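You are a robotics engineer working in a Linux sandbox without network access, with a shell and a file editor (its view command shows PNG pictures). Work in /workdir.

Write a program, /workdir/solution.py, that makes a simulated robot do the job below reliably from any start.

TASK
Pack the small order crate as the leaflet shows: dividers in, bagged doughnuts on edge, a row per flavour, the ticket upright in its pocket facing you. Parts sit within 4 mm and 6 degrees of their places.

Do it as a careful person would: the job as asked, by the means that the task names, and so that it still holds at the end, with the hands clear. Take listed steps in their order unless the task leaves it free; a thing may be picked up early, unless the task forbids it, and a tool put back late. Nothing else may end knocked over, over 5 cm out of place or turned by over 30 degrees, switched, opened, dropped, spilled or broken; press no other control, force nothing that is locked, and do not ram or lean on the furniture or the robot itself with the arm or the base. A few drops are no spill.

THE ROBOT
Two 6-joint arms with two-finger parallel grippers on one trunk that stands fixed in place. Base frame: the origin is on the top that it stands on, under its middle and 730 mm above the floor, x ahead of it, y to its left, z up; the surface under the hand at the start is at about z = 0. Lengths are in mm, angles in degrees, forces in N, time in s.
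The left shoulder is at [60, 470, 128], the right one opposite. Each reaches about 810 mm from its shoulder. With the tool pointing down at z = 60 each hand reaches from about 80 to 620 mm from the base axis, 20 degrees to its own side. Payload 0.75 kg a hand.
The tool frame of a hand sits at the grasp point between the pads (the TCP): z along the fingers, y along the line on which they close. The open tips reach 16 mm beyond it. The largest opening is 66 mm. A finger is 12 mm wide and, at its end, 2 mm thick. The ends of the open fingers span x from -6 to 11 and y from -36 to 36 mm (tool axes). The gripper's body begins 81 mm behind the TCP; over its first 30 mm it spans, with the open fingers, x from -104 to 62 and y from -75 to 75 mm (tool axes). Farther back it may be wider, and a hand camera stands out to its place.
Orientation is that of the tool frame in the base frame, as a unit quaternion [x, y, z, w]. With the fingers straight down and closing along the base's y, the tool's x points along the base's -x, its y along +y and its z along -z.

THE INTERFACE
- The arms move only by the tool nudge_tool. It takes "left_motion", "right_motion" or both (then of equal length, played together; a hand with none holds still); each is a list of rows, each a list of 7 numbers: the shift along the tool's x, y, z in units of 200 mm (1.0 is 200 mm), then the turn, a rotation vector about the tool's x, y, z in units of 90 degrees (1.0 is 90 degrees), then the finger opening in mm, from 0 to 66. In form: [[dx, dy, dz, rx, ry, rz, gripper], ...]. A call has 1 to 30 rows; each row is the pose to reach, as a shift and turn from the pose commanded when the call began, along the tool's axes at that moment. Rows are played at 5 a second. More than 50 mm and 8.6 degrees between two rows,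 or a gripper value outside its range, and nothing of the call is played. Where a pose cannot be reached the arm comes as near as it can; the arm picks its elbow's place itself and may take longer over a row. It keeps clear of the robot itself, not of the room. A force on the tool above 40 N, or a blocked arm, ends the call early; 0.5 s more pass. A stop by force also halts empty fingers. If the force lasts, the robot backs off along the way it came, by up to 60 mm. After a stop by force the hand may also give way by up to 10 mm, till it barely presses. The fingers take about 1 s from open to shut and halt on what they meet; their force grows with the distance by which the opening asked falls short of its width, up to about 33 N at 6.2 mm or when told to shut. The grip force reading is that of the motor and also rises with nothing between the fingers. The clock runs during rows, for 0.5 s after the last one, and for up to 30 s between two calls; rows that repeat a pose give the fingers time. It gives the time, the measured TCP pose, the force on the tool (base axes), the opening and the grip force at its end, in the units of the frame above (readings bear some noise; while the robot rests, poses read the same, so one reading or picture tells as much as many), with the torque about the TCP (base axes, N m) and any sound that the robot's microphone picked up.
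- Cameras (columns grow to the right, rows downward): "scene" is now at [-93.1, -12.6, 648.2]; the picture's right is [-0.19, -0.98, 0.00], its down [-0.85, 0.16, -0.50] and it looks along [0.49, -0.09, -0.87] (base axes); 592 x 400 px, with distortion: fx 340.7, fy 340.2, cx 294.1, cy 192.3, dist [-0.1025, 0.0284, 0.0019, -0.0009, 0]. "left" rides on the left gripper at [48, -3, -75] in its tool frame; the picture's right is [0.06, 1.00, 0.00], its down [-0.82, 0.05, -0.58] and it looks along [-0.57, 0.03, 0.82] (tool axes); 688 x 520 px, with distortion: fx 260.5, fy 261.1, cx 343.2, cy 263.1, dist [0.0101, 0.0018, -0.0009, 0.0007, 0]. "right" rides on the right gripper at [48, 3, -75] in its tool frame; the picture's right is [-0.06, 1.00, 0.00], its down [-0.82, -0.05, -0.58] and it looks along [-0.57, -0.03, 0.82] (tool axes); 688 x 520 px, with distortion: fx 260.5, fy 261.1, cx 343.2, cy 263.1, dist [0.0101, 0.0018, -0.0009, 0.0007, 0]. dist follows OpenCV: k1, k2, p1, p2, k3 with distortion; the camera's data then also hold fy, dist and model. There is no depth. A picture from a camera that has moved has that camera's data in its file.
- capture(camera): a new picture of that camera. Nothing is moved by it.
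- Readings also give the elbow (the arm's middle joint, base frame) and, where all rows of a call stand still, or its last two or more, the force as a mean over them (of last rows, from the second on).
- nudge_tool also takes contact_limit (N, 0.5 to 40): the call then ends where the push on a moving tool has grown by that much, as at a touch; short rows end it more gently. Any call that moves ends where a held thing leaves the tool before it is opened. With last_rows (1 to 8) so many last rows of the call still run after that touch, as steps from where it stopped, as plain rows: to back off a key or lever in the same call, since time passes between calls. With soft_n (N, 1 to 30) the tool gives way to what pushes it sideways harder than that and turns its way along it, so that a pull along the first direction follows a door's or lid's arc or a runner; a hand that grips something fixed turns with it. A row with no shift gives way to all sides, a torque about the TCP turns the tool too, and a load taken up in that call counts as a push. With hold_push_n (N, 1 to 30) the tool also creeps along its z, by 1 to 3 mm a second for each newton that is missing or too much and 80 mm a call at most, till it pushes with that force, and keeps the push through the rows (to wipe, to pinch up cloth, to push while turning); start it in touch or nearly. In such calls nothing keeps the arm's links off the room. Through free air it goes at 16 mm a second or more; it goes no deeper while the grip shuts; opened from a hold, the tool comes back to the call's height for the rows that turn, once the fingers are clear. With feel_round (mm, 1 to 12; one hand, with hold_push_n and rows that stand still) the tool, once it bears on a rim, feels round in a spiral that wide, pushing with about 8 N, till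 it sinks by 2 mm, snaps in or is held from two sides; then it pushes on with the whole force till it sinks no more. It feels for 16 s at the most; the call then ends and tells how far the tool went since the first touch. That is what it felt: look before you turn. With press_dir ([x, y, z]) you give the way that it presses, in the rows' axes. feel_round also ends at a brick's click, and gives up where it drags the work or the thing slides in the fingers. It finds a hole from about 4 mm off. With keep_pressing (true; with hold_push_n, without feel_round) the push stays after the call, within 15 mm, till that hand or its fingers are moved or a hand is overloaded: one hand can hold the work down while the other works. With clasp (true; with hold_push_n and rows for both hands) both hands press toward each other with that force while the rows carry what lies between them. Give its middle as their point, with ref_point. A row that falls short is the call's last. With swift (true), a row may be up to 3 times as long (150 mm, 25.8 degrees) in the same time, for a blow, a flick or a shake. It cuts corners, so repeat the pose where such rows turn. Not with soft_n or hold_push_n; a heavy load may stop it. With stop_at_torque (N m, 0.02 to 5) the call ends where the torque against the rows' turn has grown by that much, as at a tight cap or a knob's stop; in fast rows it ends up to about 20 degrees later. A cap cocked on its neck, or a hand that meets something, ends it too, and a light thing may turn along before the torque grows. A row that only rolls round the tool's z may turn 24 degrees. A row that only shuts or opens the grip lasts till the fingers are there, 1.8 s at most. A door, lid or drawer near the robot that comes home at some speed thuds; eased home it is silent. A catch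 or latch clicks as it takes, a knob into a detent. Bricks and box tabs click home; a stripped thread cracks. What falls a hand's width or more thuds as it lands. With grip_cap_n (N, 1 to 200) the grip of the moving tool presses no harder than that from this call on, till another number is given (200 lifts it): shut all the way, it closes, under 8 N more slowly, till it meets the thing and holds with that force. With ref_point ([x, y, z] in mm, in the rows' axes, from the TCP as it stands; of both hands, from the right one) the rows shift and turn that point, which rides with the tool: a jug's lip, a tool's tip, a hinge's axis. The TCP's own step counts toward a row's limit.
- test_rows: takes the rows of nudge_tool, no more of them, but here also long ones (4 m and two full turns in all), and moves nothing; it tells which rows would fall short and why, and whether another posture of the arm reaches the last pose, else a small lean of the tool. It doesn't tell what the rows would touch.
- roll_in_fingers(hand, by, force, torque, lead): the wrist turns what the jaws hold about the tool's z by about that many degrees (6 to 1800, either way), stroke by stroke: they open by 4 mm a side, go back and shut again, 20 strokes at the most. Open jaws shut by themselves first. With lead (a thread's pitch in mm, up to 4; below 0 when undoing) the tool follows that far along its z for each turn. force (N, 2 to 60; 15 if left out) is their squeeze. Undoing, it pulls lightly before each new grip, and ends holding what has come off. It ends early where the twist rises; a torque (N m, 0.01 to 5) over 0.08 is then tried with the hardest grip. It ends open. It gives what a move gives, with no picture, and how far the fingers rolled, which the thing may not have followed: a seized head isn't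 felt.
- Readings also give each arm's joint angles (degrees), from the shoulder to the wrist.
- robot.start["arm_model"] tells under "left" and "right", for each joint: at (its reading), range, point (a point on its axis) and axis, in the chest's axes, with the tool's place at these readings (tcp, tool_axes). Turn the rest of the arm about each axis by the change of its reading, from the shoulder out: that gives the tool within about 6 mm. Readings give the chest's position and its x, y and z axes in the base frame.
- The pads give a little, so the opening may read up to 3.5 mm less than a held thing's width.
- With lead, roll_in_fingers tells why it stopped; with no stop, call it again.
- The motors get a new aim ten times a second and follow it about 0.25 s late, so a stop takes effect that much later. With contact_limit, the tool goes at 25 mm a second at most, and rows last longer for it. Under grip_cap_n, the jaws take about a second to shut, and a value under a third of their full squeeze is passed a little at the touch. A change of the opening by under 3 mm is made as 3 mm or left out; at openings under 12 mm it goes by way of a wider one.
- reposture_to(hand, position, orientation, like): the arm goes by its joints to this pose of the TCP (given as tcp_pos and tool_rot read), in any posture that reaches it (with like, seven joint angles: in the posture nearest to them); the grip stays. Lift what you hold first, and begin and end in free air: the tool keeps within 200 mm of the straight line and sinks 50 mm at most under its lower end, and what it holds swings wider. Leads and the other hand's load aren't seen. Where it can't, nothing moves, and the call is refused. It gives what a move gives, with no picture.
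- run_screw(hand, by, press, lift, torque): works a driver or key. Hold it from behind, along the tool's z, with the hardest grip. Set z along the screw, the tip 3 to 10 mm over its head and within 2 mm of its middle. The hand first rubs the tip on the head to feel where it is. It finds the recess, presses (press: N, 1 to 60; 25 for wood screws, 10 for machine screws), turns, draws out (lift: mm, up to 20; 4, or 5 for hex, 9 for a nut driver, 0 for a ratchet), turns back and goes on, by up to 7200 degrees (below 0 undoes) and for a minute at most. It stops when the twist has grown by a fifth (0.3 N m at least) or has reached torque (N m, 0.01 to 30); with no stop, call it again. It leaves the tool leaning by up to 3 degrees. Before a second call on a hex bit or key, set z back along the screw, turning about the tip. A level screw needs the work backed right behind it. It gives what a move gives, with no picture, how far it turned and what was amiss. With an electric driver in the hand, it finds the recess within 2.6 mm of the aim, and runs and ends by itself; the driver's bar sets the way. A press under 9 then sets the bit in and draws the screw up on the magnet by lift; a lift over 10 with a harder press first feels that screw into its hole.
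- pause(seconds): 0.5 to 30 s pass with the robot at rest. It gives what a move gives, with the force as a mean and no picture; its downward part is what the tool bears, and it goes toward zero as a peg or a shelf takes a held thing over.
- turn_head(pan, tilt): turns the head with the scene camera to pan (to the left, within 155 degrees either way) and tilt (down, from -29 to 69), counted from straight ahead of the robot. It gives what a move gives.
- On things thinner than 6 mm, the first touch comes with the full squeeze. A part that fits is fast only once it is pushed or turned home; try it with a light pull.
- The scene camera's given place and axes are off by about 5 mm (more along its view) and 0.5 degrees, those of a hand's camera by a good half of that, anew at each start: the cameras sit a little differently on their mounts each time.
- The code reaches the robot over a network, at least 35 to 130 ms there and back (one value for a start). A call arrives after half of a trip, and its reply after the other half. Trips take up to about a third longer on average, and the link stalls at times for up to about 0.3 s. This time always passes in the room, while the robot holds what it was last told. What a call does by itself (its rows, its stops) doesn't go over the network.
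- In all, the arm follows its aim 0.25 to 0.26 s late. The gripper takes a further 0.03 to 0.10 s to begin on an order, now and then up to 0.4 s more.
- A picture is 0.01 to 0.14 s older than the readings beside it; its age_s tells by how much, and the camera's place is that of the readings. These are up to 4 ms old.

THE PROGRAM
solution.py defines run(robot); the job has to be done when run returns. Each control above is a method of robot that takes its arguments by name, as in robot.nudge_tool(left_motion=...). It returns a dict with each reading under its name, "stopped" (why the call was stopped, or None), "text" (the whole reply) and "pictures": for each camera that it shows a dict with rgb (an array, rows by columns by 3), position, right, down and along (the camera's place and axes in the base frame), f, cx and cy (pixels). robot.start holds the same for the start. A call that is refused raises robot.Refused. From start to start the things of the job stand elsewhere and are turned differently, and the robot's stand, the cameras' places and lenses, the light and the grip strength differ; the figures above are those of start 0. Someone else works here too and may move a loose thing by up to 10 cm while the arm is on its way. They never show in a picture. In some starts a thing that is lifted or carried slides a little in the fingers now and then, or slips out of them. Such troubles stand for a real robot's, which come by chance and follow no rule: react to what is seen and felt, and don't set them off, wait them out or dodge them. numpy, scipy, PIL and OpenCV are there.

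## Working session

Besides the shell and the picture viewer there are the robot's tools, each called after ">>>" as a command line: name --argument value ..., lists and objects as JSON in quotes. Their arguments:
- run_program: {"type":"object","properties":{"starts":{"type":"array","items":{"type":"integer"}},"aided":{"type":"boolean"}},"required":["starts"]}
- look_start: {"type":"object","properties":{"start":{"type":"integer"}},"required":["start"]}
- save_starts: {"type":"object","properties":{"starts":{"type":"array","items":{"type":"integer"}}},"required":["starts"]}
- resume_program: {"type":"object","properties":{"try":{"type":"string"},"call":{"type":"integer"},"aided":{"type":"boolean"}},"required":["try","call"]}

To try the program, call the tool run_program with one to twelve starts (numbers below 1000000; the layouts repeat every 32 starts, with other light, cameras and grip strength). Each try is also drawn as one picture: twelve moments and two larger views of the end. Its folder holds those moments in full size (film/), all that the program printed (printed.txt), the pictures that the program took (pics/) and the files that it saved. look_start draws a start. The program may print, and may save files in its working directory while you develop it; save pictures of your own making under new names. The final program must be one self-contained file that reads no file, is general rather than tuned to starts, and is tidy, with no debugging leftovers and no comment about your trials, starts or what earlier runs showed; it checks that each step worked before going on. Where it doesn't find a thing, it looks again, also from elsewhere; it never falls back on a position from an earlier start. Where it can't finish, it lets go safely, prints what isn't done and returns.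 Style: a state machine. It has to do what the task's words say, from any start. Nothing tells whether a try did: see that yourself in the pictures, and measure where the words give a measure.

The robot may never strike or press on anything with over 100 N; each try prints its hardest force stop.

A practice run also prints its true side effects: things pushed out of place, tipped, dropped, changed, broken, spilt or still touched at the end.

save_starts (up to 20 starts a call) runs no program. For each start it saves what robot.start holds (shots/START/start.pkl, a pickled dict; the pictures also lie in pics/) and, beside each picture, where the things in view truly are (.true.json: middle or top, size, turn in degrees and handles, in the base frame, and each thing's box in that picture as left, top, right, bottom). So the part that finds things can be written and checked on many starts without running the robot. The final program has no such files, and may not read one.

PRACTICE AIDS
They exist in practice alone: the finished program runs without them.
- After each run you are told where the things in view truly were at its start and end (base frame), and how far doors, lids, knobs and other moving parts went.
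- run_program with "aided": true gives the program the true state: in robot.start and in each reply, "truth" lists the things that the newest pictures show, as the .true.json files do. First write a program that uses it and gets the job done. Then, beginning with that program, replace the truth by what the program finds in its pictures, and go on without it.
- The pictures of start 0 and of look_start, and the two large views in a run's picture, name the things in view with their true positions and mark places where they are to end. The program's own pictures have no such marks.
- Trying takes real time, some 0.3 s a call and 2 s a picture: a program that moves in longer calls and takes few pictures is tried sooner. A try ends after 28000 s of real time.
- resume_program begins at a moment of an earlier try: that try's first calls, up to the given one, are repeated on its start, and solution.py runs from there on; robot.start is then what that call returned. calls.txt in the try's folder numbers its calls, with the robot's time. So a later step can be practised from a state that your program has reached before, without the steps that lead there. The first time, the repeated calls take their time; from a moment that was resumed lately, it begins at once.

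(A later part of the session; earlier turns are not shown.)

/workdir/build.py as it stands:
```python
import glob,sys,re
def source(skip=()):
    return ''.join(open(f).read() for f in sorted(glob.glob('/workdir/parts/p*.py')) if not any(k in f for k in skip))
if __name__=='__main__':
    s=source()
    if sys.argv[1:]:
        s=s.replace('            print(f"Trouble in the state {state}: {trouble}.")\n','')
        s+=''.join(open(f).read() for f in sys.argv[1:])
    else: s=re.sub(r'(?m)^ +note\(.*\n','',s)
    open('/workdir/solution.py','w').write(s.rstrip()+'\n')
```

```bash
cd /workdir && python build.py && wc -l solution.py parts/*.py && cat parts/p1*.py parts/p3*.py
```

```text
  1663 solution.py
    92 parts/p1_geometry.py
   109 parts/p2_kinematics.py
   238 parts/p3_vision.py
   155 parts/p4_shapes.py
   146 parts/p5_search.py
   294 parts/p6_plan.py
   155 parts/p7_arm.py
   490 parts/p8_job.py
  3342 total
"""Packs the small order crate: dividers, three rows of doughnuts, the ticket.

Lengths are in mm and angles in degrees. A pose is a 4x4 matrix, and a small change of
a pose is a 6-vector (shift, rotation vector) in the axes of that pose.
"""
from collections import Counter, namedtuple
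from contextlib import suppress
from functools import cached_property
from itertools import product

import cv2
import numpy as np
from scipy.optimize import linear_sum_assignment
from scipy.spatial.transform import Rotation

# ---------------------------------------------------------------------------- geometry

X, Y, Z = np.eye(3)
RAD = np.pi / 180
inv = np.linalg.inv
norm = np.linalg.norm


def frame(position=(0, 0, 0), axes=np.eye(3)):
    pose = np.eye(4)
    pose[:3, :3], pose[:3, 3] = axes, position
    return pose


def shift(x=0.0, y=0.0, z=0.0):
    return frame((x, y, z))


def turn(axis, angle):
    """A turn about the x (0), y (1) or z (2) axis."""
    pose = np.eye(4)
    i, j = (axis + 1) % 3, (axis + 2) % 3
    pose[i, i] = pose[j, j] = np.cos(angle * RAD)
    pose[j, i] = np.sin(angle * RAD)
    pose[i, j] = -pose[j, i]
    return pose


def standing(x, y, z, yaw):
    return shift(x, y, z) @ turn(2, yaw)


def yaw_of(pose):
    return np.arctan2(pose[1, 0], pose[0, 0]) / RAD


def wrap(angle, period=360):
    return (angle + period / 2) % period - period / 2


def apply(pose, points):
    return np.asarray(points, float) @ pose[:3, :3].T + pose[:3, 3]


def moved(change):
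    return frame(change[:3], cv2.Rodrigues(np.asarray(change[3:], float) * RAD)[0])


def change_of(pose):
    return np.r_[pose[:3, 3], Rotation.from_matrix(pose[:3, :3]).as_rotvec(degrees=True)]


def between(a, b):
    return change_of(inv(a) @ b)


def carry(pose):
    """The matrix that takes small changes from the axes of `pose` to those it is given in."""
    axes, matrix = pose[:3, :3], np.zeros((6, 6))
    matrix[:3, :3] = matrix[3:, 3:] = axes
    matrix[:3, 3:] = np.cross(pose[:3, 3], axes.T).T * RAD
    return matrix


def spread(*sigmas):
    return np.diag(np.square(sigmas, dtype=float))


def ramp(value, low, high):
    """0 at `low`, 1 at `high`, clipped beyond."""
    return np.clip((value - low) / (high - low), 0, 1)


def unit(vectors):
    return vectors / (norm(vectors, axis=-1, keepdims=True) + 1e-9)


# ---------------------------------------------------------------------------- pictures

TABLE_TINT = np.array([-0.205, -0.095])   # log(red / green), log(blue / green) against grey
TABLE_GREEN = 105.0


class Balance:
    """One camera's colour cast and brightness, learnt from the table and the grey things."""
    BIN, REACH = 0.0125, 0.8

    def __init__(self):
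        self.counts = self.greens = 0

    def correct(self, rgb):
        pixels = cv2.blur(rgb.astype(np.float32), (4, 4))[::4, ::4].reshape(-1, 3)
        pixels = pixels[(pixels.max(1) > 45) & (pixels.max(1) < 245)]
        tint = np.log((pixels[:, [0, 2]] + 8) / (pixels[:, 1:2] + 8))
        bins = dict(bins=round(2 * self.REACH / self.BIN), range=[(-self.REACH, self.REACH)] * 2)
        self.counts = self.counts + np.histogram2d(*tint.T, **bins)[0]
        self.greens = self.greens + np.histogram2d(*tint.T, weights=pixels[:, 1], **bins)[0]
        counts = cv2.GaussianBlur(self.counts, (0, 0), 1.5) + 1e-6
        offset = np.round(TABLE_TINT / self.BIN).astype(int)
        both = np.sqrt(counts) * np.sqrt(np.roll(counts, -offset, (0, 1)))
        peak = np.array(np.unravel_index(both.argmax(), both.shape))
        table = tuple(peak + offset)
        green = cv2.GaussianBlur(self.greens, (0, 0), 1.5)[table] / counts[table]
        red, blue = np.exp(-((peak + 0.5) * self.BIN - self.REACH))
        gains = np.array([red, 1, blue]) * TABLE_GREEN / np.clip(green, 50, 160)
        return (rgb * gains).astype(np.float32)


class View:
    """A picture with its camera, and maps that tell how much each pixel looks like a material."""

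    def __init__(self, camera, picture, balance):
        self.camera = camera
        axes = np.array([picture["right"], picture["down"], picture["along"]], float).T
        self.stated = frame(picture["position"], Rotation.from_matrix(axes).as_matrix())
        self.pose, self.doubt = self.stated, spread(0, 0, 0, 0, 0, 0)
        self.focal = np.array([picture["f"], picture.get("fy", picture["f"])], float)
        self.centre = np.array([picture["cx"], picture["cy"]], float)
        self.dist = np.array(picture.get("dist", [0] * 5), float)
        self.rgb = cv2.GaussianBlur(balance.correct(picture["rgb"]), (0, 0), 0.7)
        self.size = np.array(self.rgb.shape[1::-1])
        self.maps = {}

    def pixels(self, points):
        """Where points, given in the camera's axes, show in the picture."""
        depth = np.maximum(points[..., 2], 1)
        x, y = points[..., 0] / depth, points[..., 1] / depth
        k1, k2, p1, p2, k3 = self.dist
        r = np.minimum(x * x + y * y, 4)
        radial = 1 + r * (k1 + r * (k2 + r * k3))
        return np.stack([x * radial + 2 * p1 * x * y + p2 * (r + 2 * x * x),
                         y * radial + p1 * (r + 2 * y * y) + 2 * p2 * x * y], -1) * self.focal + self.centre

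    def project(self, points):
        return self.pixels(apply(inv(self.pose), points))

    def ground(self, pixels, height):
        """The points at that height which show at these pixels."""
        matrix = np.array([[self.focal[0], 0, self.centre[0]], [0, self.focal[1], self.centre[1]], [0, 0, 1]])
        flat = cv2.undistortPoints(np.asarray(pixels, float).reshape(-1, 1, 2), matrix, self.dist)[:, 0]
        rays = np.c_[flat, np.ones(len(flat))] @ self.pose[:3, :3].T
        return self.pose[:3, 3] + rays * ((height - self.pose[2, 3]) / np.minimum(rays[:, 2:], -1e-3))

    def sample(self, name, pixels, outside=0.0):
        flat = np.asarray(pixels, np.float32).reshape(-1, 2)
        flat = np.r_[flat, np.zeros((-len(flat) % 256 + 256, 2), np.float32)].reshape(-1, 256, 2)
        values = cv2.remap(self[name], flat, None, cv2.INTER_LINEAR, borderValue=outside)
        return values.ravel()[:np.size(pixels) // 2].reshape(np.shape(pixels)[:-1])

    @cached_property
    def tints(self):
        red, green, blue = np.moveaxis(np.log(self.rgb + 8), 2, 0)
        return red - green, blue - green, self.rgb.max(2)

    def __getitem__(self, name):
        if name not in self.maps:
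            self.maps[name] = np.asarray(MAPS[name](self, *self.tints), np.float32)
        return self.maps[name]


def grown(mask, pixels):
    disc = cv2.getStructuringElement(cv2.MORPH_ELLIPSE, (2 * abs(pixels) + 1,) * 2)
    return (cv2.dilate if pixels > 0 else cv2.erode)(np.asarray(mask, np.uint8), disc)


# Each map is made from the view, log(red / green), log(blue / green) and the brightest channel.
MAPS = {
    "light": lambda v, r, b, top: np.log(v.rgb.mean(2) + 15) * 4,
    "bright": lambda v, r, b, top: top / 60,
    "nothing": lambda v, r, b, top: 0 * top,
    "table": lambda v, r, b, top: ramp(r, -0.05, -0.16) * ramp(b, 0.12, 0.0) * ramp(top, 25, 40),
    "not table": lambda v, r, b, top: 1 - v["table"],
    "blue": lambda v, r, b, top: ramp(b - r, 0.3, 0.8) * ramp(r, 0, -0.15),
    "warm": lambda v, r, b, top: ramp(r - b, 0.1, 0.7) * ramp(top, 25, 40),
    "bun": lambda v, r, b, top: ramp(b, -0.15, -0.45) * ramp(r, -0.05, 0.05) * ramp(r, 0.42, 0.28) * ramp(top, 45, 70),
    "strawberry": lambda v, r, b, top: ramp(r, 0.5, 1.0) * ramp(b, 0.45, 0.25),
    "chocolate": lambda v, r, b, top: (ramp(r + b / 2, 0.03, 0.22) * ramp(r, 0.8, 0.6) * ramp(b, 0.2, 0.05)
                                       * ramp(top, 135, 105) * ramp(top, 18, 30)),
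    "pineapple": lambda v, r, b, top: ramp(b, -0.75, -1.5) * ramp(r, 0.45, 0.3),
    "blueberry": lambda v, r, b, top: ramp(b, 0.2, 0.55) * ramp(r, 0, 0.25),
    "wood": lambda v, r, b, top: ramp(r, 0.1, 0.28) * ramp(r, 0.8, 0.65) * ramp(b, -0.1, -0.28) * ramp(b, -1.0, -0.8),
    "paper": lambda v, r, b, top: np.log(v.rgb.min(2) + 15) * 3,
    "coloured": lambda v, r, b, top: ramp(np.hypot(r, b), 0.3, 0.5),
    "robot": lambda v, r, b, top: grown(grown((top < 48) & (np.hypot(r, b) < 0.25), -3), 6),
    "hand": lambda v, r, b, top: v["robot"],
    "not crate": lambda v, r, b, top: np.maximum(v["hand"], grown(v["coloured"] > 0.5, 2)),
}

# ---------------------------------------------------------------------------- fitting shapes to pictures

# Points on edges of a shape, the edges' directions, the directions in which `feature` is higher
# (zero: either way) and the map that tells where they may be hidden.
Edges = namedtuple("Edges", "points along inward feature cover")
Fit = namedtuple("Fit", "pose doubt score share")


def lines(segments, feature, cover="robot", spacing=5.0):
    """Edges from (start, end, inward) triples."""
    start, end, inward = np.moveaxis(np.asarray(segments, float).reshape(-1, 3, 3), 1, 0)
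    counts = np.maximum(1, np.round(norm(end - start, axis=1) / spacing)).astype(int)
    which = np.repeat(np.arange(len(counts)), counts)
    share = (np.arange(len(which)) - (np.cumsum(counts) - counts)[which] + 0.5) / counts[which]
    return Edges(start[which] + share[:, None] * (end - start)[which], unit(end - start)[which], inward[which], feature, cover)


def outline(corners, eye, feature, spacing=5.0, cover="robot"):
    """The silhouette of the convex body with these corners."""
    middle = corners.mean(0)
    ahead = unit(middle - eye)
    right = unit(np.cross(ahead, [0.3, 0.9, 0.1]))
    sight = (corners - eye) @ np.array([right, np.cross(ahead, right), ahead]).T
    hull = cv2.convexHull((1000 * sight[:, :2] / np.maximum(sight[:, 2:], 1)).astype(np.float32), returnPoints=False)
    start = corners[hull[:, 0]]
    end = np.roll(start, 1, 0)
    return lines(np.stack([start, end, unit(middle - (start + end) / 2)], 1), feature, cover, spacing)


def only(edges, keep):
    return Edges(*(part[keep] for part in edges[:3]), *edges[3:])


def placed(shape, pose):
    """A shape in the axes in which its pose is given."""
    axes = pose[:3, :3].T
    return lambda eye: [Edges(apply(pose, edges.points), edges.along @ axes, edges.inward @ axes, *edges[3:])
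                        for edges in shape(apply(inv(pose), eye))]


def find_edges(view, edges, pose, reach):
    """Seeks each edge within `reach` pixels across its expected place.

    Gives, for the points in sight, the offsets found, the edges' strengths (0 to 1), how the
    expected places depend on the pose, and those points' edges.
    """
    points = apply(pose, edges.points)
    at = view.pixels(points)
    seen = (points[:, 2] > 15) & (view.sample(edges.cover, at, 1) < 0.5) & (abs(at - view.size / 2) < view.size / 2 - 4).all(1)
    edges, points, at = only(edges, seen), points[seen], at[seen]
    across = unit(view.pixels(points + edges.along @ pose[:3, :3].T) - at)[:, ::-1] * [-1, 1]
    side = np.sign(((view.pixels(points + edges.inward @ pose[:3, :3].T) - at) * across).sum(1))[:, None]
    steps = np.arange(-reach - 1, reach + 1.1, 0.5)
    comb = at[:, None] + steps[:, None] * across[:, None]
    profile, hidden = view.sample(edges.feature, comb), view.sample(edges.cover, comb, 1) > 0
    slope = profile[:, 4:] - profile[:, :-4]
    slope = np.where(side == 0, abs(slope), slope * side) * ~(hidden[:, 4:] | hidden[:, :-4])
    steps = steps[2:-2]
    best = (np.minimum(slope, 0.7) + 0.1 * slope - 0.25 * abs(steps) / reach).argmax(1).clip(1, len(steps) - 2)
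    before, peak, after = (slope[np.arange(len(best)), best + k] for k in (-1, 0, 1))
    offset = steps[best] + 0.5 * np.clip(0.5 * (before - after) / np.minimum(before - 2 * peak + after, -1e-6), -1, 1)
    gain = across * view.focal / points[:, 2:]
    pull = np.c_[gain, -(gain * points[:, :2]).sum(1) / points[:, 2]] @ pose[:3, :3]
    return offset, ramp(peak, 0.1, 0.4), np.c_[pull, np.cross(edges.points, pull) * RAD], edges


def tailored(view, shape, pose):
    """The edges of a shape that show clearly at this pose (in the camera's axes), moved to where they show."""
    clear = []
    for edges in shape(inv(pose)[:3, 3]):
        offset, strength, slopes, edges = find_edges(view, edges, pose, 8)
        way = slopes[:, :3] / norm(slopes[:, :3], axis=1, keepdims=True) ** 2
        clear.append(only(edges._replace(points=edges.points + offset[:, None] * way), strength > 0.6))
    return lambda eye: clear


def track(view, shape, pose, guess, weight, reaches):
    """Pulls a pose (in the camera's axes) onto the edges, held to `guess` with `weight`."""
    for reach in reaches:
        found = [find_edges(view, edges, pose, reach)[:3] for edges in shape(inv(pose)[:3, 3])]
        offset, strength, slopes = (np.concatenate(part) for part in zip(*found))
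        drift, step = between(guess, pose), np.zeros(6)
        for _ in range(4):
            miss = offset - slopes @ step
            trust = strength / (1 + (miss / (0.3 * reach)) ** 2) ** 2 / (1 + 0.6 * reach) ** 2
            known = slopes.T @ (slopes * trust[:, None]) + weight
            step = np.linalg.solve(known, slopes.T @ (trust * offset) - weight @ drift)
        pose = pose @ moved(step)
    match = strength * np.exp(-(miss / (0.5 * reach)) ** 2)
    score = (match - 0.25).sum() - 0.5 * (drift + step) @ weight @ (drift + step)
    return Fit(pose, inv(known), score, match.sum() / max(len(match), 10))


def fit(view, shape, guess, doubt, rough=None, rounds=2):
    """The best pose, in the camera's axes, of a shape that is expected at `guess` with `doubt`.

    A shape is a function from the eye's place, in the shape's axes, to a list of Edges.
    Rounds of random starts are drawn in turn from the doubt and from near the best pose so far.
    """
    weight, random = inv(doubt), np.random.default_rng(0)
    slopes = np.concatenate([find_edges(view, edges, guess, 2)[2] for edges in shape(inv(guess)[:3, 3])])
    blur = np.sqrt(((slopes @ doubt) * slopes).sum() / max(len(slopes), 1))
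    reaches = [reach for reach in (24, 14, 8, 5, 3) if reach <= max(2 * blur, 5)]
    fine = (7, 5, 3, 2, 2) if blur > 3 else (3, 2, 2)
    best = track(view, shape, guess, guess, weight, (*reaches[:-2], *fine))
    for k in range(rounds):
        centre, scale = (best.pose, 0.3) if k % 3 else (guess, 1)
        starts = [track(view, rough or shape, centre @ moved(change), guess, weight, reaches)
                  for change in random.multivariate_normal(np.zeros(6), doubt * scale, 10)]
        starts = sorted(starts, key=lambda start: -start.score)[:3]
        best = max([best] + [track(view, shape, start.pose, guess, weight, fine) for start in starts], key=lambda f: f.score)
    return best


def locate(view, shape, guess, doubt, rough=None, rounds=2):
    """Like `fit`, but with both poses in the base frame and the camera's own doubt added."""
    guess = inv(view.pose) @ guess
    lever = carry(inv(guess))
    found = fit(view, shape, guess, doubt + lever @ view.doubt @ lever.T, rough, rounds)
    return found._replace(pose=view.pose @ found.pose)


def on_table(sigma, sigma_yaw, sigma_height=0.5):
    """The doubt about a thing that is known to stand upright."""
    return spread(sigma, sigma, sigma_height, 0.3, 0.3, sigma_yaw)
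```

```bash
cd /workdir && cat parts/p4*.py parts/p5*.py
```

```text
# ---------------------------------------------------------------------------- the things' shapes

# The crate's origin is on the table under its middle; x runs along it, y toward the pocket.
CRATE = np.array([125.0, 96.5, 69.0])     # half length, half width, height
WALL, SLOT_X = 3.0, 41.5


def crate_walls():
    """Each wall's outward normal, its direction, its distance from the middle and its half length."""
    return [(sign * np.eye(3)[k], np.eye(3)[1 - k], CRATE[k], CRATE[1 - k]) for k in (0, 1) for sign in (-1, 1)]


def crate_edges():
    """The rim, the feet of the walls, and the windows and ribs with the normals of their faces."""
    top, rim, feet, detail, faces = Z * CRATE[2], [], [], [], []
    for out, way, far, half in crate_walls():
        rim.append((out * far - way * half + top, out * far + way * half + top, -out))
        rim.append((out * (far - WALL) - way * (half - WALL) + top, out * (far - WALL) + way * (half - WALL) + top, out))
        feet.append((out * far - way * half, out * far + way * half, Z))
        count, pitch, width = (10, 16.05, 12.07) if out[0] else (14, 15.54, 11.66)
        for column, row, face in product((np.arange(count) - (count - 1) / 2) * pitch, range(3), (out, -out)):
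            if out[0] or abs(abs(column) - SLOT_X) > 14:
                sill = out * far + (face - out) * WALL / 2 + way * column + Z * (17 + 15.38 * row)
                side, up = way * width / 2, Z * 11.4
                detail += [(sill - side, sill + side, -face), (sill - side + up, sill + side + up, 0 * Z)]
                detail += [(sill + k * side + up / 2, sill + k * side + up, 0 * Z) for k in (-1, 1)]
                faces += [(face, face), (face, face), (face, -way), (face, way)]
    for x, sign, k in product((-SLOT_X, SLOT_X), (-1, 1), (-1, 1)):
        back, front = sign * (CRATE[1] - WALL), sign * (CRATE[1] - WALL - 7)
        for half, inward in ((6.1, -k * X), (3.9, k * X)):
            detail.append(((x + k * half, back, CRATE[2]), (x + k * half, front, CRATE[2]), inward))
            faces.append((Z, Z))
        for low, (half, face) in product(range(10, 60, 10), ((6.1, -k * X), (2.4, k * X))):
            detail.append(((x + k * half, front, low), (x + k * half, front, low + 10), 0 * Z))
            faces.append((-sign * Y, face))
    return (lines(rim, "light", "not crate"), lines(feet, "not table", "not crate", 8),
            lines(detail, "light", "not crate", 99), np.array(faces))


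CRATE_RIM, CRATE_FEET, CRATE_DETAIL, CRATE_FACES = crate_edges()


def crate_outline(eye):
    points = CRATE_FEET.points
    facing = ((abs(points[:, :2]) > CRATE[:2] - 0.1) & (eye[:2] * np.sign(points[:, :2]) > CRATE[:2] + 10)).any(1)
    return [CRATE_RIM, only(CRATE_FEET, facing)]


def crate_shape(eye):
    points = CRATE_DETAIL.points
    sight = unit(eye - points)
    facing = (np.einsum("nij,nj->ni", CRATE_FACES, sight) > [0.2, 0.02]).all(1)
    at_rim = points[:, :2] + sight[:, :2] * ((CRATE[2] - points[:, 2:]) / np.maximum(sight[:, 2:], 0.01))
    inside = (abs(points[:, :2]) < CRATE[:2] - 1).all(1)
    return crate_outline(eye) + [only(CRATE_DETAIL, facing & (~inside | (abs(at_rim) < CRATE[:2] - WALL).all(1)))]


# The tip, the inner and the outer edge of a finger as its camera sees them; y counts from the pad.
FINGER = np.array([[(10.3, -0.1, 16.55), (4.9, -0.05, 16.85), -Y],
                   [(-3.0, 0.42, 11.6), (-24.44, 6.44, -46.8), -Y],
                   [(9.44, 3.2, 13.24), (18.61, 24.07, -33.41), Y]])


def finger_shape(opening):
    finger = FINGER + np.array([1, 1, 0])[:, None] * Y * opening / 2
    edges = lines(np.r_[finger, finger * [1, -1, 1]], "bright", "nothing", 2.0)
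    return lambda eye: [edges]


def box(half_x, half_y, low, high):
    return np.array(list(product((-half_x, half_x), (-half_y, half_y), (low, high))), float)


# A part's origin is its middle; x runs along it, y through its faces and z up.
FLAVOURS = ("strawberry", "chocolate", "pineapple", "blueberry")
DOUGHNUT = box(36, 20.5, -36, 36)
BUN = np.array([(radius * np.cos(angle), side * y, radius * np.sin(angle))
                for radius, y in ((34.0, 4), (31.5, 11), (25, 16), (15, 18.5)) for side in (-1, 1)
                for angle in np.arange(0, 360, 10) * RAD])
BAND_HALF_WIDTH = 10.5
BAND_FOLD = np.array([(20.0, 20.0), (19.0, 25.0), (16.5, 30.7), (12.0, 35.0)])


def doughnut_shape(flavour):
    """The bun's silhouette and the edges of the band that is folded over its top."""
    fold = np.r_[BAND_FOLD, BAND_FOLD[::-1] * [-1, 1]] @ np.array([Y, Z])
    wing = X * BAND_HALF_WIDTH
    normals = unit(np.cross(X, fold[:-1] - fold[1:]))
    sides = np.array([[(a + k * wing, b + k * wing, -k * X) for k in (-1, 1)] for a, b in zip(fold, fold[1:])])
    folds = np.array([(point - wing, point + wing, inward) for point, inward in zip(fold[1:], -normals[1:] - normals[:-1])])

    def shape(eye):
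        facing = (unit(eye - fold[1:]) * normals).sum(1) > 0.05
        bun = outline(BUN, eye, "warm", 3.5)
        bare = (abs(bun.points[:, 0]) > BAND_HALF_WIDTH + 7) | (bun.points[:, 2] < -10)
        band = np.r_[sides[facing].reshape(-1, 3, 3), folds[facing[:-1] != facing[1:]]]
        return [only(bun, bare), lines(band, flavour, spacing=2.5)]
    return shape


DIVIDER, DIVIDER_HOLDER, DIVIDER_PITCH = box(92.5, 2, -38, 38), box(60, 38, -46, -20), 40.0
TICKET, TICKET_BLOCK = box(35, 1, -31, 31), box(39, 20, -39, -15)
TRAY = box(86, 95, 4, 16)


def corners(body, eye, feature, count):
    """A box's edges along y, for an eye that is near and looks along its x: all that then fix its x and z."""
    middle, across = body.mean(0), Y * body[:, 1].max() / 2
    rims, creases = [], []
    for corner in body[body[:, 1] > 0] * (1, 0, 1) if 3 * abs(eye[1]) < norm(eye) < 320 else []:
        facing = (unit(eye - corner) * np.sign(corner - middle) > 0.05).sum()
        rims += [(corner - across, corner + across, unit(middle - corner))] * int(facing == 1)
        creases += [(corner - across, corner + across, 0 * Z)] * int(facing == 2)
    return [lines(group, name, "nothing", 2 * across[1] / count) for group, name in ((rims, feature), (creases, "light"))]


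def divider_shape(eye):
    side = Y * np.sign(eye[1])
    crease = [(2 * side + (-90, 0, 38), 2 * side + (90, 0, 38), -side)] if abs(eye[1]) > 8 else []
    return [outline(DIVIDER, eye, "blue", 3), lines(crease, "light"), *corners(DIVIDER, eye, "blue", 8)]


def divider_pair_shape(eye):
    return [edges for side in (-1, 1) for edges in placed(divider_shape, shift(y=side * DIVIDER_PITCH / 2))(eye)]


def divided(crate, dividers):
    """A shape of the crate with the tops of dividers at these poses, which show even when it is full."""
    def shape(eye):
        cards = [edges for pose in dividers for edges in placed(divider_shape, pose)(eye)[:2]]
        return crate(eye) + [only(edges, edges.points[:, 2] > CRATE[2] + 9)._replace(cover="hand") for edges in cards]
    return shape


def ticket_shape(eye):
    return [outline(TICKET, eye, "paper", 2), *corners(TICKET, eye, "paper", 8)]


def ticket_in_block_shape(eye):
    block = outline(TICKET_BLOCK, eye, "wood", 3)
    crossing = block.points + (eye - block.points) * (block.points[:, 1:2] / (block.points[:, 1:2] - eye[1] + 1e-9))
    hidden = (block.points[:, 1] * eye[1] < 0) & (abs(eye[1]) > 1) & (abs(crossing) < TICKET[-1] + 2).all(1)
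    return [*(only(edges, edges.points[:, 2] > -13) for edges in ticket_shape(eye)),
            only(block, ~hidden), corners(TICKET_BLOCK, eye, "wood", 10)[1]]


def held_card_shape(body, feature):
    """A card as the camera of the hand that holds it sees it: a strip, of which mainly the ends tell."""
    return lambda eye: [outline(body, eye, feature, 16), corners(body, eye, feature, 10)[0]]


def tray_shape(eye):
    return [outline(TRAY, eye, "not table", 5, "not crate")]


# ---------------------------------------------------------------------------- finding things on the table

CELL = 5.0
GRID = np.stack(np.meshgrid(np.arange(-200, 850, CELL), np.arange(-1000, 800, CELL), [0.0], indexing="ij"), -1)[:, :, 0]


def upright(pose, height=None):
    return standing(pose[0, 3], pose[1, 3], pose[2, 3] if height is None else height, yaw_of(pose))


def gap(a, b):
    """The distance along the table between two poses."""
    return norm(a[:2, 3] - b[:2, 3])


def covers(body, pose, other):
    """Whether the middle of `other` lies over a box-shaped body."""
    return bool((abs(apply(inv(pose), other[:3, 3])) < body.max(0))[:2].all())


def distinct(fits, apart):
    """The fits from the best down, without those that lie near a better one."""
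    kept = []
    for found in sorted(fits, key=lambda f: -f.score):
        if all(gap(found.pose, other.pose) > apart for other in kept):
            kept.append(found)
    return kept


def blobs(view, name, height, least, most=np.inf):
    """The middles of the patches of a material whose areas (mm², at that height) lie in a range."""
    _, _, stats, centres = cv2.connectedComponentsWithStats((view[name] > 0.5).astype(np.uint8))
    if len(centres) < 2:
        return []
    middles = view.ground(centres[1:], height)
    areas = stats[1:, cv2.CC_STAT_AREA] * (apply(inv(view.pose), middles)[:, 2] / view.focal[0]) ** 2
    keep = (areas > least) & (areas < most) & (middles > GRID[0, 0] - Z).all(1) & (middles[:, :2] < GRID[-1, -1, :2]).all(1)
    return list(middles[keep][np.argsort(-areas[keep])])


def rectangles(view, half_x, half_y, height, count):
    """Poses at which a rectangle of this size best covers something that lies clear on the table."""
    taken = view.sample("not table", view.project(GRID[::2, ::2] + Z * height), 0.5)
    cells = np.stack(np.meshgrid(*[np.arange(-20, 21) * 2 * CELL] * 2, [0.0], indexing="ij"), -1)[:, :, 0]
    yaws, scores = np.arange(0, 180, 10), []
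    for yaw in yaws:
        beyond = (abs(apply(turn(2, -yaw), cells)[..., :2]) - (half_x, half_y)).max(-1)
        inside, around = beyond < 0, (beyond > 8) & (beyond < 35)
        scores.append(cv2.filter2D(taken, -1, 2 * inside / inside.sum() - around / around.sum()))
    scores, poses = np.array(scores), []
    for _ in range(count):
        k, i, j = np.unravel_index(scores.argmax(), scores.shape)
        poses.append(standing(*GRID[2 * i, 2 * j], yaws[k]))
        scores[abs(wrap(yaws - yaws[k], 180)) < 35, max(i - 5, 0):i + 6, max(j - 5, 0):j + 6] = 0
    return poses


def find_crate(view):
    fits = [locate(view, crate_outline, seed, on_table(12, 5)) for seed in rectangles(view, 130, 102, 45, 8)]
    best = max(fits, key=lambda f: f.score)
    return upright(best.pose, 0) if best.score > 25 else None


def shown(view, name, pose, centre, half):
    """How much of a box-shaped spot of a thing shows as that material."""
    spots = np.array(list(product(np.linspace(-1, 1, 4), repeat=3))) * half + centre
    return view.sample(name, view.project(apply(pose, spots))).mean()


def recognise(view, look, guess, doubt, rounds):
    """A fit of an upright thing, scored from 0 to 1 by its edges and its colours together."""
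    found = locate(view, look.shape, guess, doubt, rounds=rounds)
    return found._replace(pose=upright(found.pose, guess[2, 3]), score=found.share * look.likeness(view, found.pose))


def search(view, look, seeds, doubt, least, apart):
    """The fits, best first, that score over `least`."""
    fits = [found for found in distinct([recognise(view, look, seed, doubt, 0) for seed in seeds], apart) if found.score > least / 3]
    fits += [recognise(view, look, found.pose, doubt, 2) for found in fits[:5]]
    return [found for found in distinct(fits, apart) if found.score > least]


def seeds_at(middles, height, step):
    return [standing(x, y, height, yaw) for x, y, _ in middles for yaw in range(0, 180, step)]


def tray_likeness(view, pose):
    around = sorted(shown(view, "table", pose, 115 * way, 70 * abs(way[[1, 0, 2]]) + 5 * abs(way)) for way in (X, -X, Y, -Y))
    return (1 - shown(view, "table", pose, 10 * Z, (75, 85, 0))) * ramp(around[1], 0.05, 0.3)


def doughnut_likeness(flavour):
    def likeness(view, pose):
        shoulders = sorted(shown(view, "bun", pose, (x, 0, 18), (4, 7, 0)) for x in (-22, 22))
        return np.sqrt(shown(view, flavour, pose, 34 * Z, (7, 7, 0)) * np.dot(shoulders, (0.3, 0.7)))
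    return likeness


def divider_offsets(count):
    return DIVIDER_PITCH * (np.arange(count) - (count - 1) / 2)


def divider_likeness(count):
    return lambda view, pose: min(shown(view, "blue", pose, (0, offset, 15), (80, 0, 18)) for offset in divider_offsets(count))


def ticket_likeness(view, pose):
    return np.prod([1 - shown(view, name, pose, 24 * Z, (25, 0, 4)) for name in ("coloured", "table")])


def ticket_in_block_likeness(view, pose):
    side = np.sign(apply(inv(pose), view.pose[:3, 3])[1])
    no_divider = ramp(shown(view, "blue", pose, 10 * Z, (50, 30, 20)), 0.04, 0.01)
    return np.sqrt(ticket_likeness(view, pose) * no_divider * shown(view, "wood", pose, (0, 14 * side, -17), (34, 3, 0)))


Look = namedtuple("Look", "shape likeness")
LOOKS = {"tray": Look(tray_shape, tray_likeness),
         "divider": Look(divider_shape, divider_likeness(1)),
         "divider pair": Look(divider_pair_shape, divider_likeness(2)),
         "ticket": Look(ticket_shape, ticket_likeness),
         "ticket in block": Look(ticket_in_block_shape, ticket_in_block_likeness),
         **{flavour: Look(doughnut_shape(flavour), doughnut_likeness(flavour)) for flavour in FLAVOURS}}


def find_trays(view, crate):
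    seeds = [seed for seed in rectangles(view, 86, 95, 10, 20) if 170 < gap(seed, crate) < 450]
    return search(view, LOOKS["tray"], seeds, on_table(14, 6), 0.35, 160)


def find_doughnuts(view, flavour):
    middles = blobs(view, flavour, 68, 90, 3000)[:14] + blobs(view, flavour, 50, 300, 3000)[:8]
    return search(view, LOOKS[flavour], seeds_at(middles, 37, 30), on_table(11, 15, 2), 0.25, 35)


def find_dividers(view, count):
    """The fits of a group of one or two dividers that stand side by side."""
    seeds = seeds_at(blobs(view, "blue", 55, 100)[:5], 46, 15)
    return search(view, LOOKS["divider pair" if count == 2 else "divider"], seeds, on_table(22, 10), 0.15, 60)


def find_tickets(view):
    seeds = seeds_at(blobs(view, "wood", 12, 500, 9000)[:10], 39, 30)
    return search(view, LOOKS["ticket in block"], seeds, on_table(15, 15), 0.3, 50)
```

```bash
cd /workdir && cat parts/p6*.py
```

```text
# ---------------------------------------------------------------------------- the room

TALLEST, LOW = 280, 10


def cells_of(points):
    return np.clip(np.round((points[..., :2] - GRID[0, 0, :2]) / CELL).astype(int), 0, np.array(GRID.shape[:2]) - 1)


def filled(size, corners):
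    return cv2.fillConvexPoly(np.zeros(size, np.uint8), cv2.convexHull(np.round(corners).astype(np.int32)), 1) > 0


def footprint(body, pose):
    return filled(GRID.shape[:2], cells_of(apply(pose, body))[:, ::-1])


def column(x, y, radius, height):
    """A body and its pose."""
    ring = radius * np.array([(np.cos(angle), np.sin(angle), 0) for angle in np.arange(0, 360, 30) * RAD])
    return np.r_[ring, ring + Z * height], shift(x, y)


ROBOT_FEET = [column(0, 0, 58, 15), column(0, 0, 30, 700),
              *(column(x, y, *size) for x, y, _ in SHOULDERS.values() for size in ((115, 25), (80, 175)))]


def clutter_of(views, bodies):
    """How high anything but these bodies can stand on each cell, going by its outline in the views.

    Only cells that were seen bare get 0. Wide things are taken to lean back, as leaflets do, and
    walls to stand just beyond the table, except behind the robot.
    """
    heights = np.full(GRID.shape[:2], TALLEST)
    for view in views:
        known = view["table"] > 0.5
        if view.camera == "scene":
            known |= grown(grown(view["robot"], -9), 9) > 0
            for corners in (apply(inv(view.pose) @ pose, body) for body, pose in bodies + ROBOT_FEET):
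                if corners[:, 2].min() > 30:
                    known |= grown(filled(known.shape, view.pixels(corners)), 5) > 0
        view.maps["known"] = grown(known, -2).astype(np.float32)
        for height in range(0, TALLEST, LOW):
            unsure = heights > height
            clear = view.sample("known" if height else "table", view.project(GRID[unsure] + Z * height)) > 0.5
            heights[unsure] = np.where(clear, height, heights[unsure])
    rows, columns = np.nonzero(grown(grown(heights == 0, -3), 3))
    table, room = np.zeros((2, *heights.shape), bool)
    table[rows.min() + 3:rows.max() - 2, columns.min() + 3:columns.max() - 2] = True
    room[:rows.max() + 5, max(columns.min() - 4, 0):columns.max() + 5] = True
    taken = grown(grown((heights > LOW) & table, -1), 1) > 0
    rank = np.arange(len(heights))[:, None]
    depth = (rank - np.maximum.accumulate(rank * ~taken, 0)) * CELL
    limit = np.where(grown(grown(taken, -10), 14), 30 + 1.5 * depth, 130) * taken
    bridged = cv2.morphologyEx(np.minimum(heights, np.maximum(limit, LOW)).astype(np.float32), cv2.MORPH_CLOSE, np.ones((1, 55)))
    return np.where(room, bridged * grown(grown(heights > 0, -1), 1), 1000)


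class Room:
    """Tells how far balls, given as rows of x, y, z and radius, are from everything that stands about."""

    def __init__(self, clutter, bodies):
        heights = clutter.copy()
        for body, pose in bodies + ROBOT_FEET:
            heights = np.maximum(heights, footprint(body, pose) * apply(pose, body)[:, 2].max())
        self.heights = np.ceil(heights / LOW) * LOW
        self.levels = np.unique(self.heights)
        self.distances = np.stack([signed_distance(self.heights >= level) for level in self.levels], -1)

    def clearance(self, balls):
        aside, above = self.distances[tuple(cells_of(balls).T)], balls[:, 2:3] - self.levels
        distances = np.where((aside > 0) & (above > 0), np.hypot(aside, above), np.maximum(aside, above))
        return (distances.min(1) - balls[:, 3]).min()


def signed_distance(mask):
    outside, inside = (cv2.distanceTransform(part.astype(np.uint8), cv2.DIST_L2, 5) for part in (~mask, mask))
    return np.clip(np.where(mask, 0.5 - inside, outside - 0.5), -400, 400) * CELL


GRIPPER_BALLS = np.array([*((x, y, -98, 19) for x in (-13, 16) for y in (-56, -20, 20, 56)),
                          (-85, 0, -102, 22), (-50, 0, -115, 22), (45, 0, -92, 18),
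                          *((0, side * y, z, radius) for side in (-1, 1) for y, z, radius in ((48, -68, 16), (40, -42, 11))),
                          (0, 0, -145, 36), (0, 0, -200, 38)], float)


def balls_of(side, joints, load):
    """The arm as balls; `load` holds more of them, in the tool's axes."""
    shoulder, elbow, wrist, tool = links(side, joints)
    corner = apply(shoulder, Z * UPPER_ARM[2])
    limbs = [(shoulder[:3, 3] + corner) / 2, corner, *np.linspace(elbow[:3, 3], wrist[:3, 3], 6)[:-1]]
    hand = np.r_[GRIPPER_BALLS, load]
    return np.r_[np.c_[limbs, np.full(len(limbs), 32)], np.c_[apply(tool, hand[:, :3]), hand[:, 3]]]


# ---------------------------------------------------------------------------- the job's parts and their places

PINCH = np.array([5.0, 0, 13])      # where the pads press, in the tool's axes
SAME, HALF_TURN = np.eye(4), turn(2, 180)
CARRYING_HEIGHT = 103.0             # of a carried part's foot
POCKET_FAR = -90                    # the crate's yaw when its pocket is on the far side
NO_LOAD = np.zeros((0, 4))

# A hold is a pose of the tool in a part's axes; a `square` one has the pads flat on the part's faces.
Hold = namedtuple("Hold", "tool square cost")
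Kind = namedtuple("Kind", "name body loose_look packed_look held_shape holds turns width opening force")


class Place:
    """Where a part belongs, in the crate's axes, the height at which it enters, and how far aside it shows best."""

    def __init__(self, name, kind, pose, mouth, aside=SAME):
        self.name, self.kind, self.pose, self.mouth, self.aside = name, kind, pose, mouth, aside


def holds_at(pinch, leans, tilts=(0,), turns=(SAME, HALF_TURN), spins=(SAME,)):
    return [Hold(side @ shift(*pinch) @ spin @ turn(0, tilt) @ turn(1, -lean) @ DOWN @ frame(-PINCH), tilt == 0,
                 (lean / 35) ** 2 * (1 if lean > 0 else 2) + (tilt / 15) ** 2)
            for side, spin, tilt, lean in product(turns, spins, tilts, leans)]


DOUGHNUT_HOLDS = holds_at((0, 0, 18), (0, 10, 20, 30, -12, -24), (0, -10, 10, -20, 20))
KINDS = {kind.name: kind for kind in (
    Kind("crate", box(125, 100, 0, 73), None, None, None,
         holds_at((0, -95, 45), (0,), turns=(SAME,), spins=(SAME, HALF_TURN)), (SAME,), 3, 22, 200),
    Kind("divider", DIVIDER, LOOKS["divider"], LOOKS["divider"], held_card_shape(DIVIDER, "blue"),
         holds_at((-42, 0, 24), (0, 10, 20, 30)), (SAME, HALF_TURN), 4, 22, 200),
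    Kind("ticket", TICKET, LOOKS["ticket in block"], LOOKS["ticket"], held_card_shape(TICKET, "paper"),
         holds_at((-8, 0, 19), range(0, 60, 5)), (SAME,), 2, 22, 200),
    *(Kind(name, DOUGHNUT, LOOKS[name], LOOKS[name], LOOKS[name].shape,
           DOUGHNUT_HOLDS, (SAME, HALF_TURN), 41, 56, 4) for name in FLAVOURS))}

# The leaflet's steps in order, each with its places in the crate's axes.
STEPS = [[Place(f"the {name} divider", KINDS["divider"], standing(x, 0, 41.3, 90), 69, shift(x=x / 2))
          for name, x in (("left", -SLOT_X), ("right", SLOT_X))],
         *([Place(f"the {name} {flavour} doughnut", KINDS[flavour], standing(x, y, 39.3, 0), 79)
            for name, y in (("near", -57), ("middle", 0), ("far", 57))] for flavour, x in zip(FLAVOURS, (-83, 0, 83))),
         [Place("the ticket", KINDS["ticket"], standing(0, 98.6, 79, 0), 73, shift(y=16))]]
PLACES = [place for step in STEPS for place in step]


class Part:
    """A loose thing on the table, with the holds that have failed on it and what they cost now."""

    def __init__(self, kind, pose):
        self.kind, self.pose, self.failed = kind, pose, []


def load_of(kind, tool):
    """A part as balls in the tool's axes, where `tool` is the tool's pose in the part's."""
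    low, high = kind.body.min(0), kind.body.max(0)
    radius = (high[2] - low[2]) / 2
    spans = [np.linspace(-half, half, int(half / radius) + 1 + (half > 0)) for half in np.maximum(high[:2] - 0.9 * radius, 0)]
    centres = apply(inv(tool), list(product(*spans, [low[2] + radius])))
    return np.c_[centres, np.full(len(centres), radius)]


def rise_of(kind, pose):
    """How far a part must go up to be carried over the others."""
    return CARRYING_HEIGHT - pose[2, 3] - kind.body[:, 2].min() + 30 * (kind.name == "crate")


# ---------------------------------------------------------------------------- planning

# `goal` is where the part is put; without a `place`, that is a stop on the table.
Plan = namedtuple("Plan", "cost side part hold goal place")
NO_PLAN = Plan(np.inf, None, None, None, None, None)
RELAY_COST, HOPELESS = 3.0, 40.0


def cheapest(plans):
    return min(plans, key=lambda plan: plan.cost, default=NO_PLAN)


class Planner:
    """Weighs the ways to move a part by how near they come to things and to the joints' ends."""

    def __init__(self, calibration, room):
        self.calibration, self.room = calibration, room

    def strain(self, side, joints, load=NO_LOAD):
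        slack = np.minimum(joints - JOINT_LOW, JOINT_HIGH - joints)
        if slack.min() < 0:
            return np.inf
        clearance = self.room.clearance(balls_of(side, joints + self.calibration.part(side, Calibration.ZEROS), load))
        return 2 * (ramp(slack, 14, 0) ** 2).sum() + (max(15 - clearance, 0) / 7) ** 2

    def strain_at(self, side, tool, load=NO_LOAD):
        return self.strain(side, self.calibration.joints(side, tool), load)

    def above(self, side, tool, rise, load=NO_LOAD):
        """The cost and the pose of the tool that much higher, tipped along the arm if that is easier."""
        high, best = shift(z=rise) @ tool, (np.inf, None)
        across = unit(np.cross(high[:3, 3] - SHOULDERS[side], Z))
        for tip in (0, 10, -10, 20, -20, 30):
            if best[0] > (tip / 20) ** 2:
                tipped = high @ moved(np.r_[0, 0, 0, tip * across @ high[:3, :3]])
                best = min(best, ((tip / 20) ** 2 + self.strain_at(side, tipped, load), tipped), key=lambda pair: pair[0])
        return best

    def on_table(self, side, kind, pose, hold):
        """The cost of taking a part up, or putting it down, outside the crate."""
        tool = pose @ hold.tool
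        cost = self.strain_at(side, tool)
        return cost if cost > HOPELESS else cost + self.above(side, tool, rise_of(kind, pose), load_of(kind, hold.tool))[0]

    def in_crate(self, side, kind, pose, hold):
        tool = pose @ hold.tool
        cost = self.strain_at(side, shift(z=rise_of(kind, pose)) @ tool, load_of(kind, hold.tool))
        return cost if cost > HOPELESS else cost + self.strain_at(side, tool)

    def takings(self, part, square):
        """The ways to take a part up, as plans with no goal yet."""
        plans = [Plan(hold.cost + self.on_table(side, part.kind, part.pose, hold)
                      + sum(cost for other, tried, cost in part.failed if other == side and tried is hold), side, part, hold, None, None)
                 for side, hold in product(SIDES, part.kind.holds) if hold.square or not square]
        return [plan for plan in plans if plan.cost < HOPELESS]

    def packing(self, takings, place, crate):
        """The best of these takings carried on into a place."""
        goals = [crate @ place.pose @ side for side in place.kind.turns]
        return cheapest(plan._replace(cost=plan.cost + self.in_crate(plan.side, place.kind, goal, plan.hold), goal=goal, place=place)
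                        for plan in takings for goal in goals)

    def setting_down(self, plan, pose):
        return cheapest(plan._replace(cost=plan.cost + self.on_table(plan.side, plan.part.kind, goal, plan.hold), goal=goal)
                        for goal in (pose @ side for side in plan.part.kind.turns))

    def relay(self, part, place, crate):
        """The best way to put a part where an arm can take it on to its place."""
        firsts = [cheapest(plan for plan in self.takings(part, False) if plan.side == side) for side in SIDES]
        space = signed_distance(self.room.heights > 0)[::6, ::6].ravel()
        spots, plans = GRID[::6, ::6].reshape(-1, 3), []
        for first, second in product([plan for plan in firsts if plan.side], SIDES):
            stretch = sum(((norm((spots - SHOULDERS[side])[:, :2], axis=1) - 380) / 150) ** 4 for side in (first.side, second))
            rank = np.where(space > 50, stretch + 3 * ramp(space, 90, 50), np.inf)
            for k, yaw in product(np.argsort(rank)[:4], (0, 45, 90, 135)):
                stop = Part(part.kind, standing(*spots[k, :2], 36, yaw))
                plan = self.setting_down(first, stop.pose) if rank[k] < np.inf else NO_PLAN
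                if plan.cost < cheapest(plans).cost:
                    onward = self.packing([way for way in self.takings(stop, True) if way.side == second], place, crate)
                    plans.append(plan._replace(cost=plan.cost + onward.cost + ramp(space[k], 90, 50)))
        return cheapest(plans)

    def next_move(self, parts, places, crate):
        """The easiest move of the best pairing of parts and places."""
        takings = [self.takings(part, True) for part in parts]
        plans = [[self.packing(ways, place, crate) for place in places] for ways in takings]
        costs = np.array([[min(plan.cost, HOPELESS, 2 * RELAY_COST + cheapest(ways).cost) for plan in row]
                          for ways, row in zip(takings, plans)])
        i, j = min(zip(*linear_sum_assignment(costs)), key=lambda pair: plans[pair[0]][pair[1]].cost)
        if plans[i][j].cost > RELAY_COST and places[j].kind.name in FLAVOURS:
            relay = self.relay(parts[i], places[j], crate)
            if relay.cost + RELAY_COST < plans[i][j].cost:
                return relay
        return plans[i][j]

    def turning(self, crate, tickets):
        """The best way to put the crate on a bare spot with its pocket on the far side."""
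        hidden = footprint(crate.kind.body, crate.pose) | footprint(crate.kind.body, shift(x=35) @ crate.pose)
        bare = self.room.heights <= LOW * grown(hidden, 3)
        spots = {}
        for yaw in (POCKET_FAR, POCKET_FAR - 7, POCKET_FAR + 7):
            outline_cells = footprint(crate.kind.body, standing(*GRID[30, 30], yaw))[:61, :61].astype(np.uint8)
            space = cv2.erode(signed_distance(~bare), outline_cells)[::2, ::2]
            rank = 7 * ramp(space, 25, 0) ** 2 + (norm(GRID[::2, ::2] - (250, -40, 0), axis=-1) / 150) ** 2 + abs(yaw - POCKET_FAR) / 10
            spots.update({(*spot, yaw): cost for spot, cost in zip(GRID[::2, ::2][rank < 7], rank[rank < 7])})
        takings, plans = self.takings(crate, True), []
        ticket_ways = [way for ticket in tickets for way in self.takings(ticket, True)]
        for spot in sorted(spots, key=spots.get)[:45:3]:
            pose = standing(*spot)
            plan = cheapest(self.setting_down(way, pose) for way in takings)
            onward = min(self.packing(ticket_ways, PLACES[-1], pose).cost, 10)
            plans.append(plan._replace(cost=plan.cost + onward + spots[spot]))
        return cheapest(plans)

    def route(self, side, start, end, load=NO_LOAD):
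        """The postures through which to go from one to another."""
        def detours(joints):
            lifted = self.calibration.joints(side, shift(z=60) @ self.calibration.tool(side, joints))
            tucked = [np.array([joints[0], *middle, joints[5]]) for middle in ((-10, 90, 0, 100), (12, 68, 0, 100))]
            return [[], [lifted]] + [[posture] for posture in tucked] + [[lifted, tucked[0]]]

        def cost(postures):
            stages = [np.linspace(a, b, int(abs(b - a).max() / 5) + 2)[1:] for a, b in zip([start] + postures, postures)]
            return sum(0.02 + self.strain(side, joints, load) for joints in np.concatenate(stages)[:-1])

        best = (cost([end]), [end])
        for first, last in product(detours(start), detours(end)):
            if best[0] > 1 + 0.004 * abs(end - start).max():
                best = min(best, (cost(first + last[::-1] + [end]), first + last[::-1] + [end]), key=lambda pair: pair[0])
        return best[1]
```

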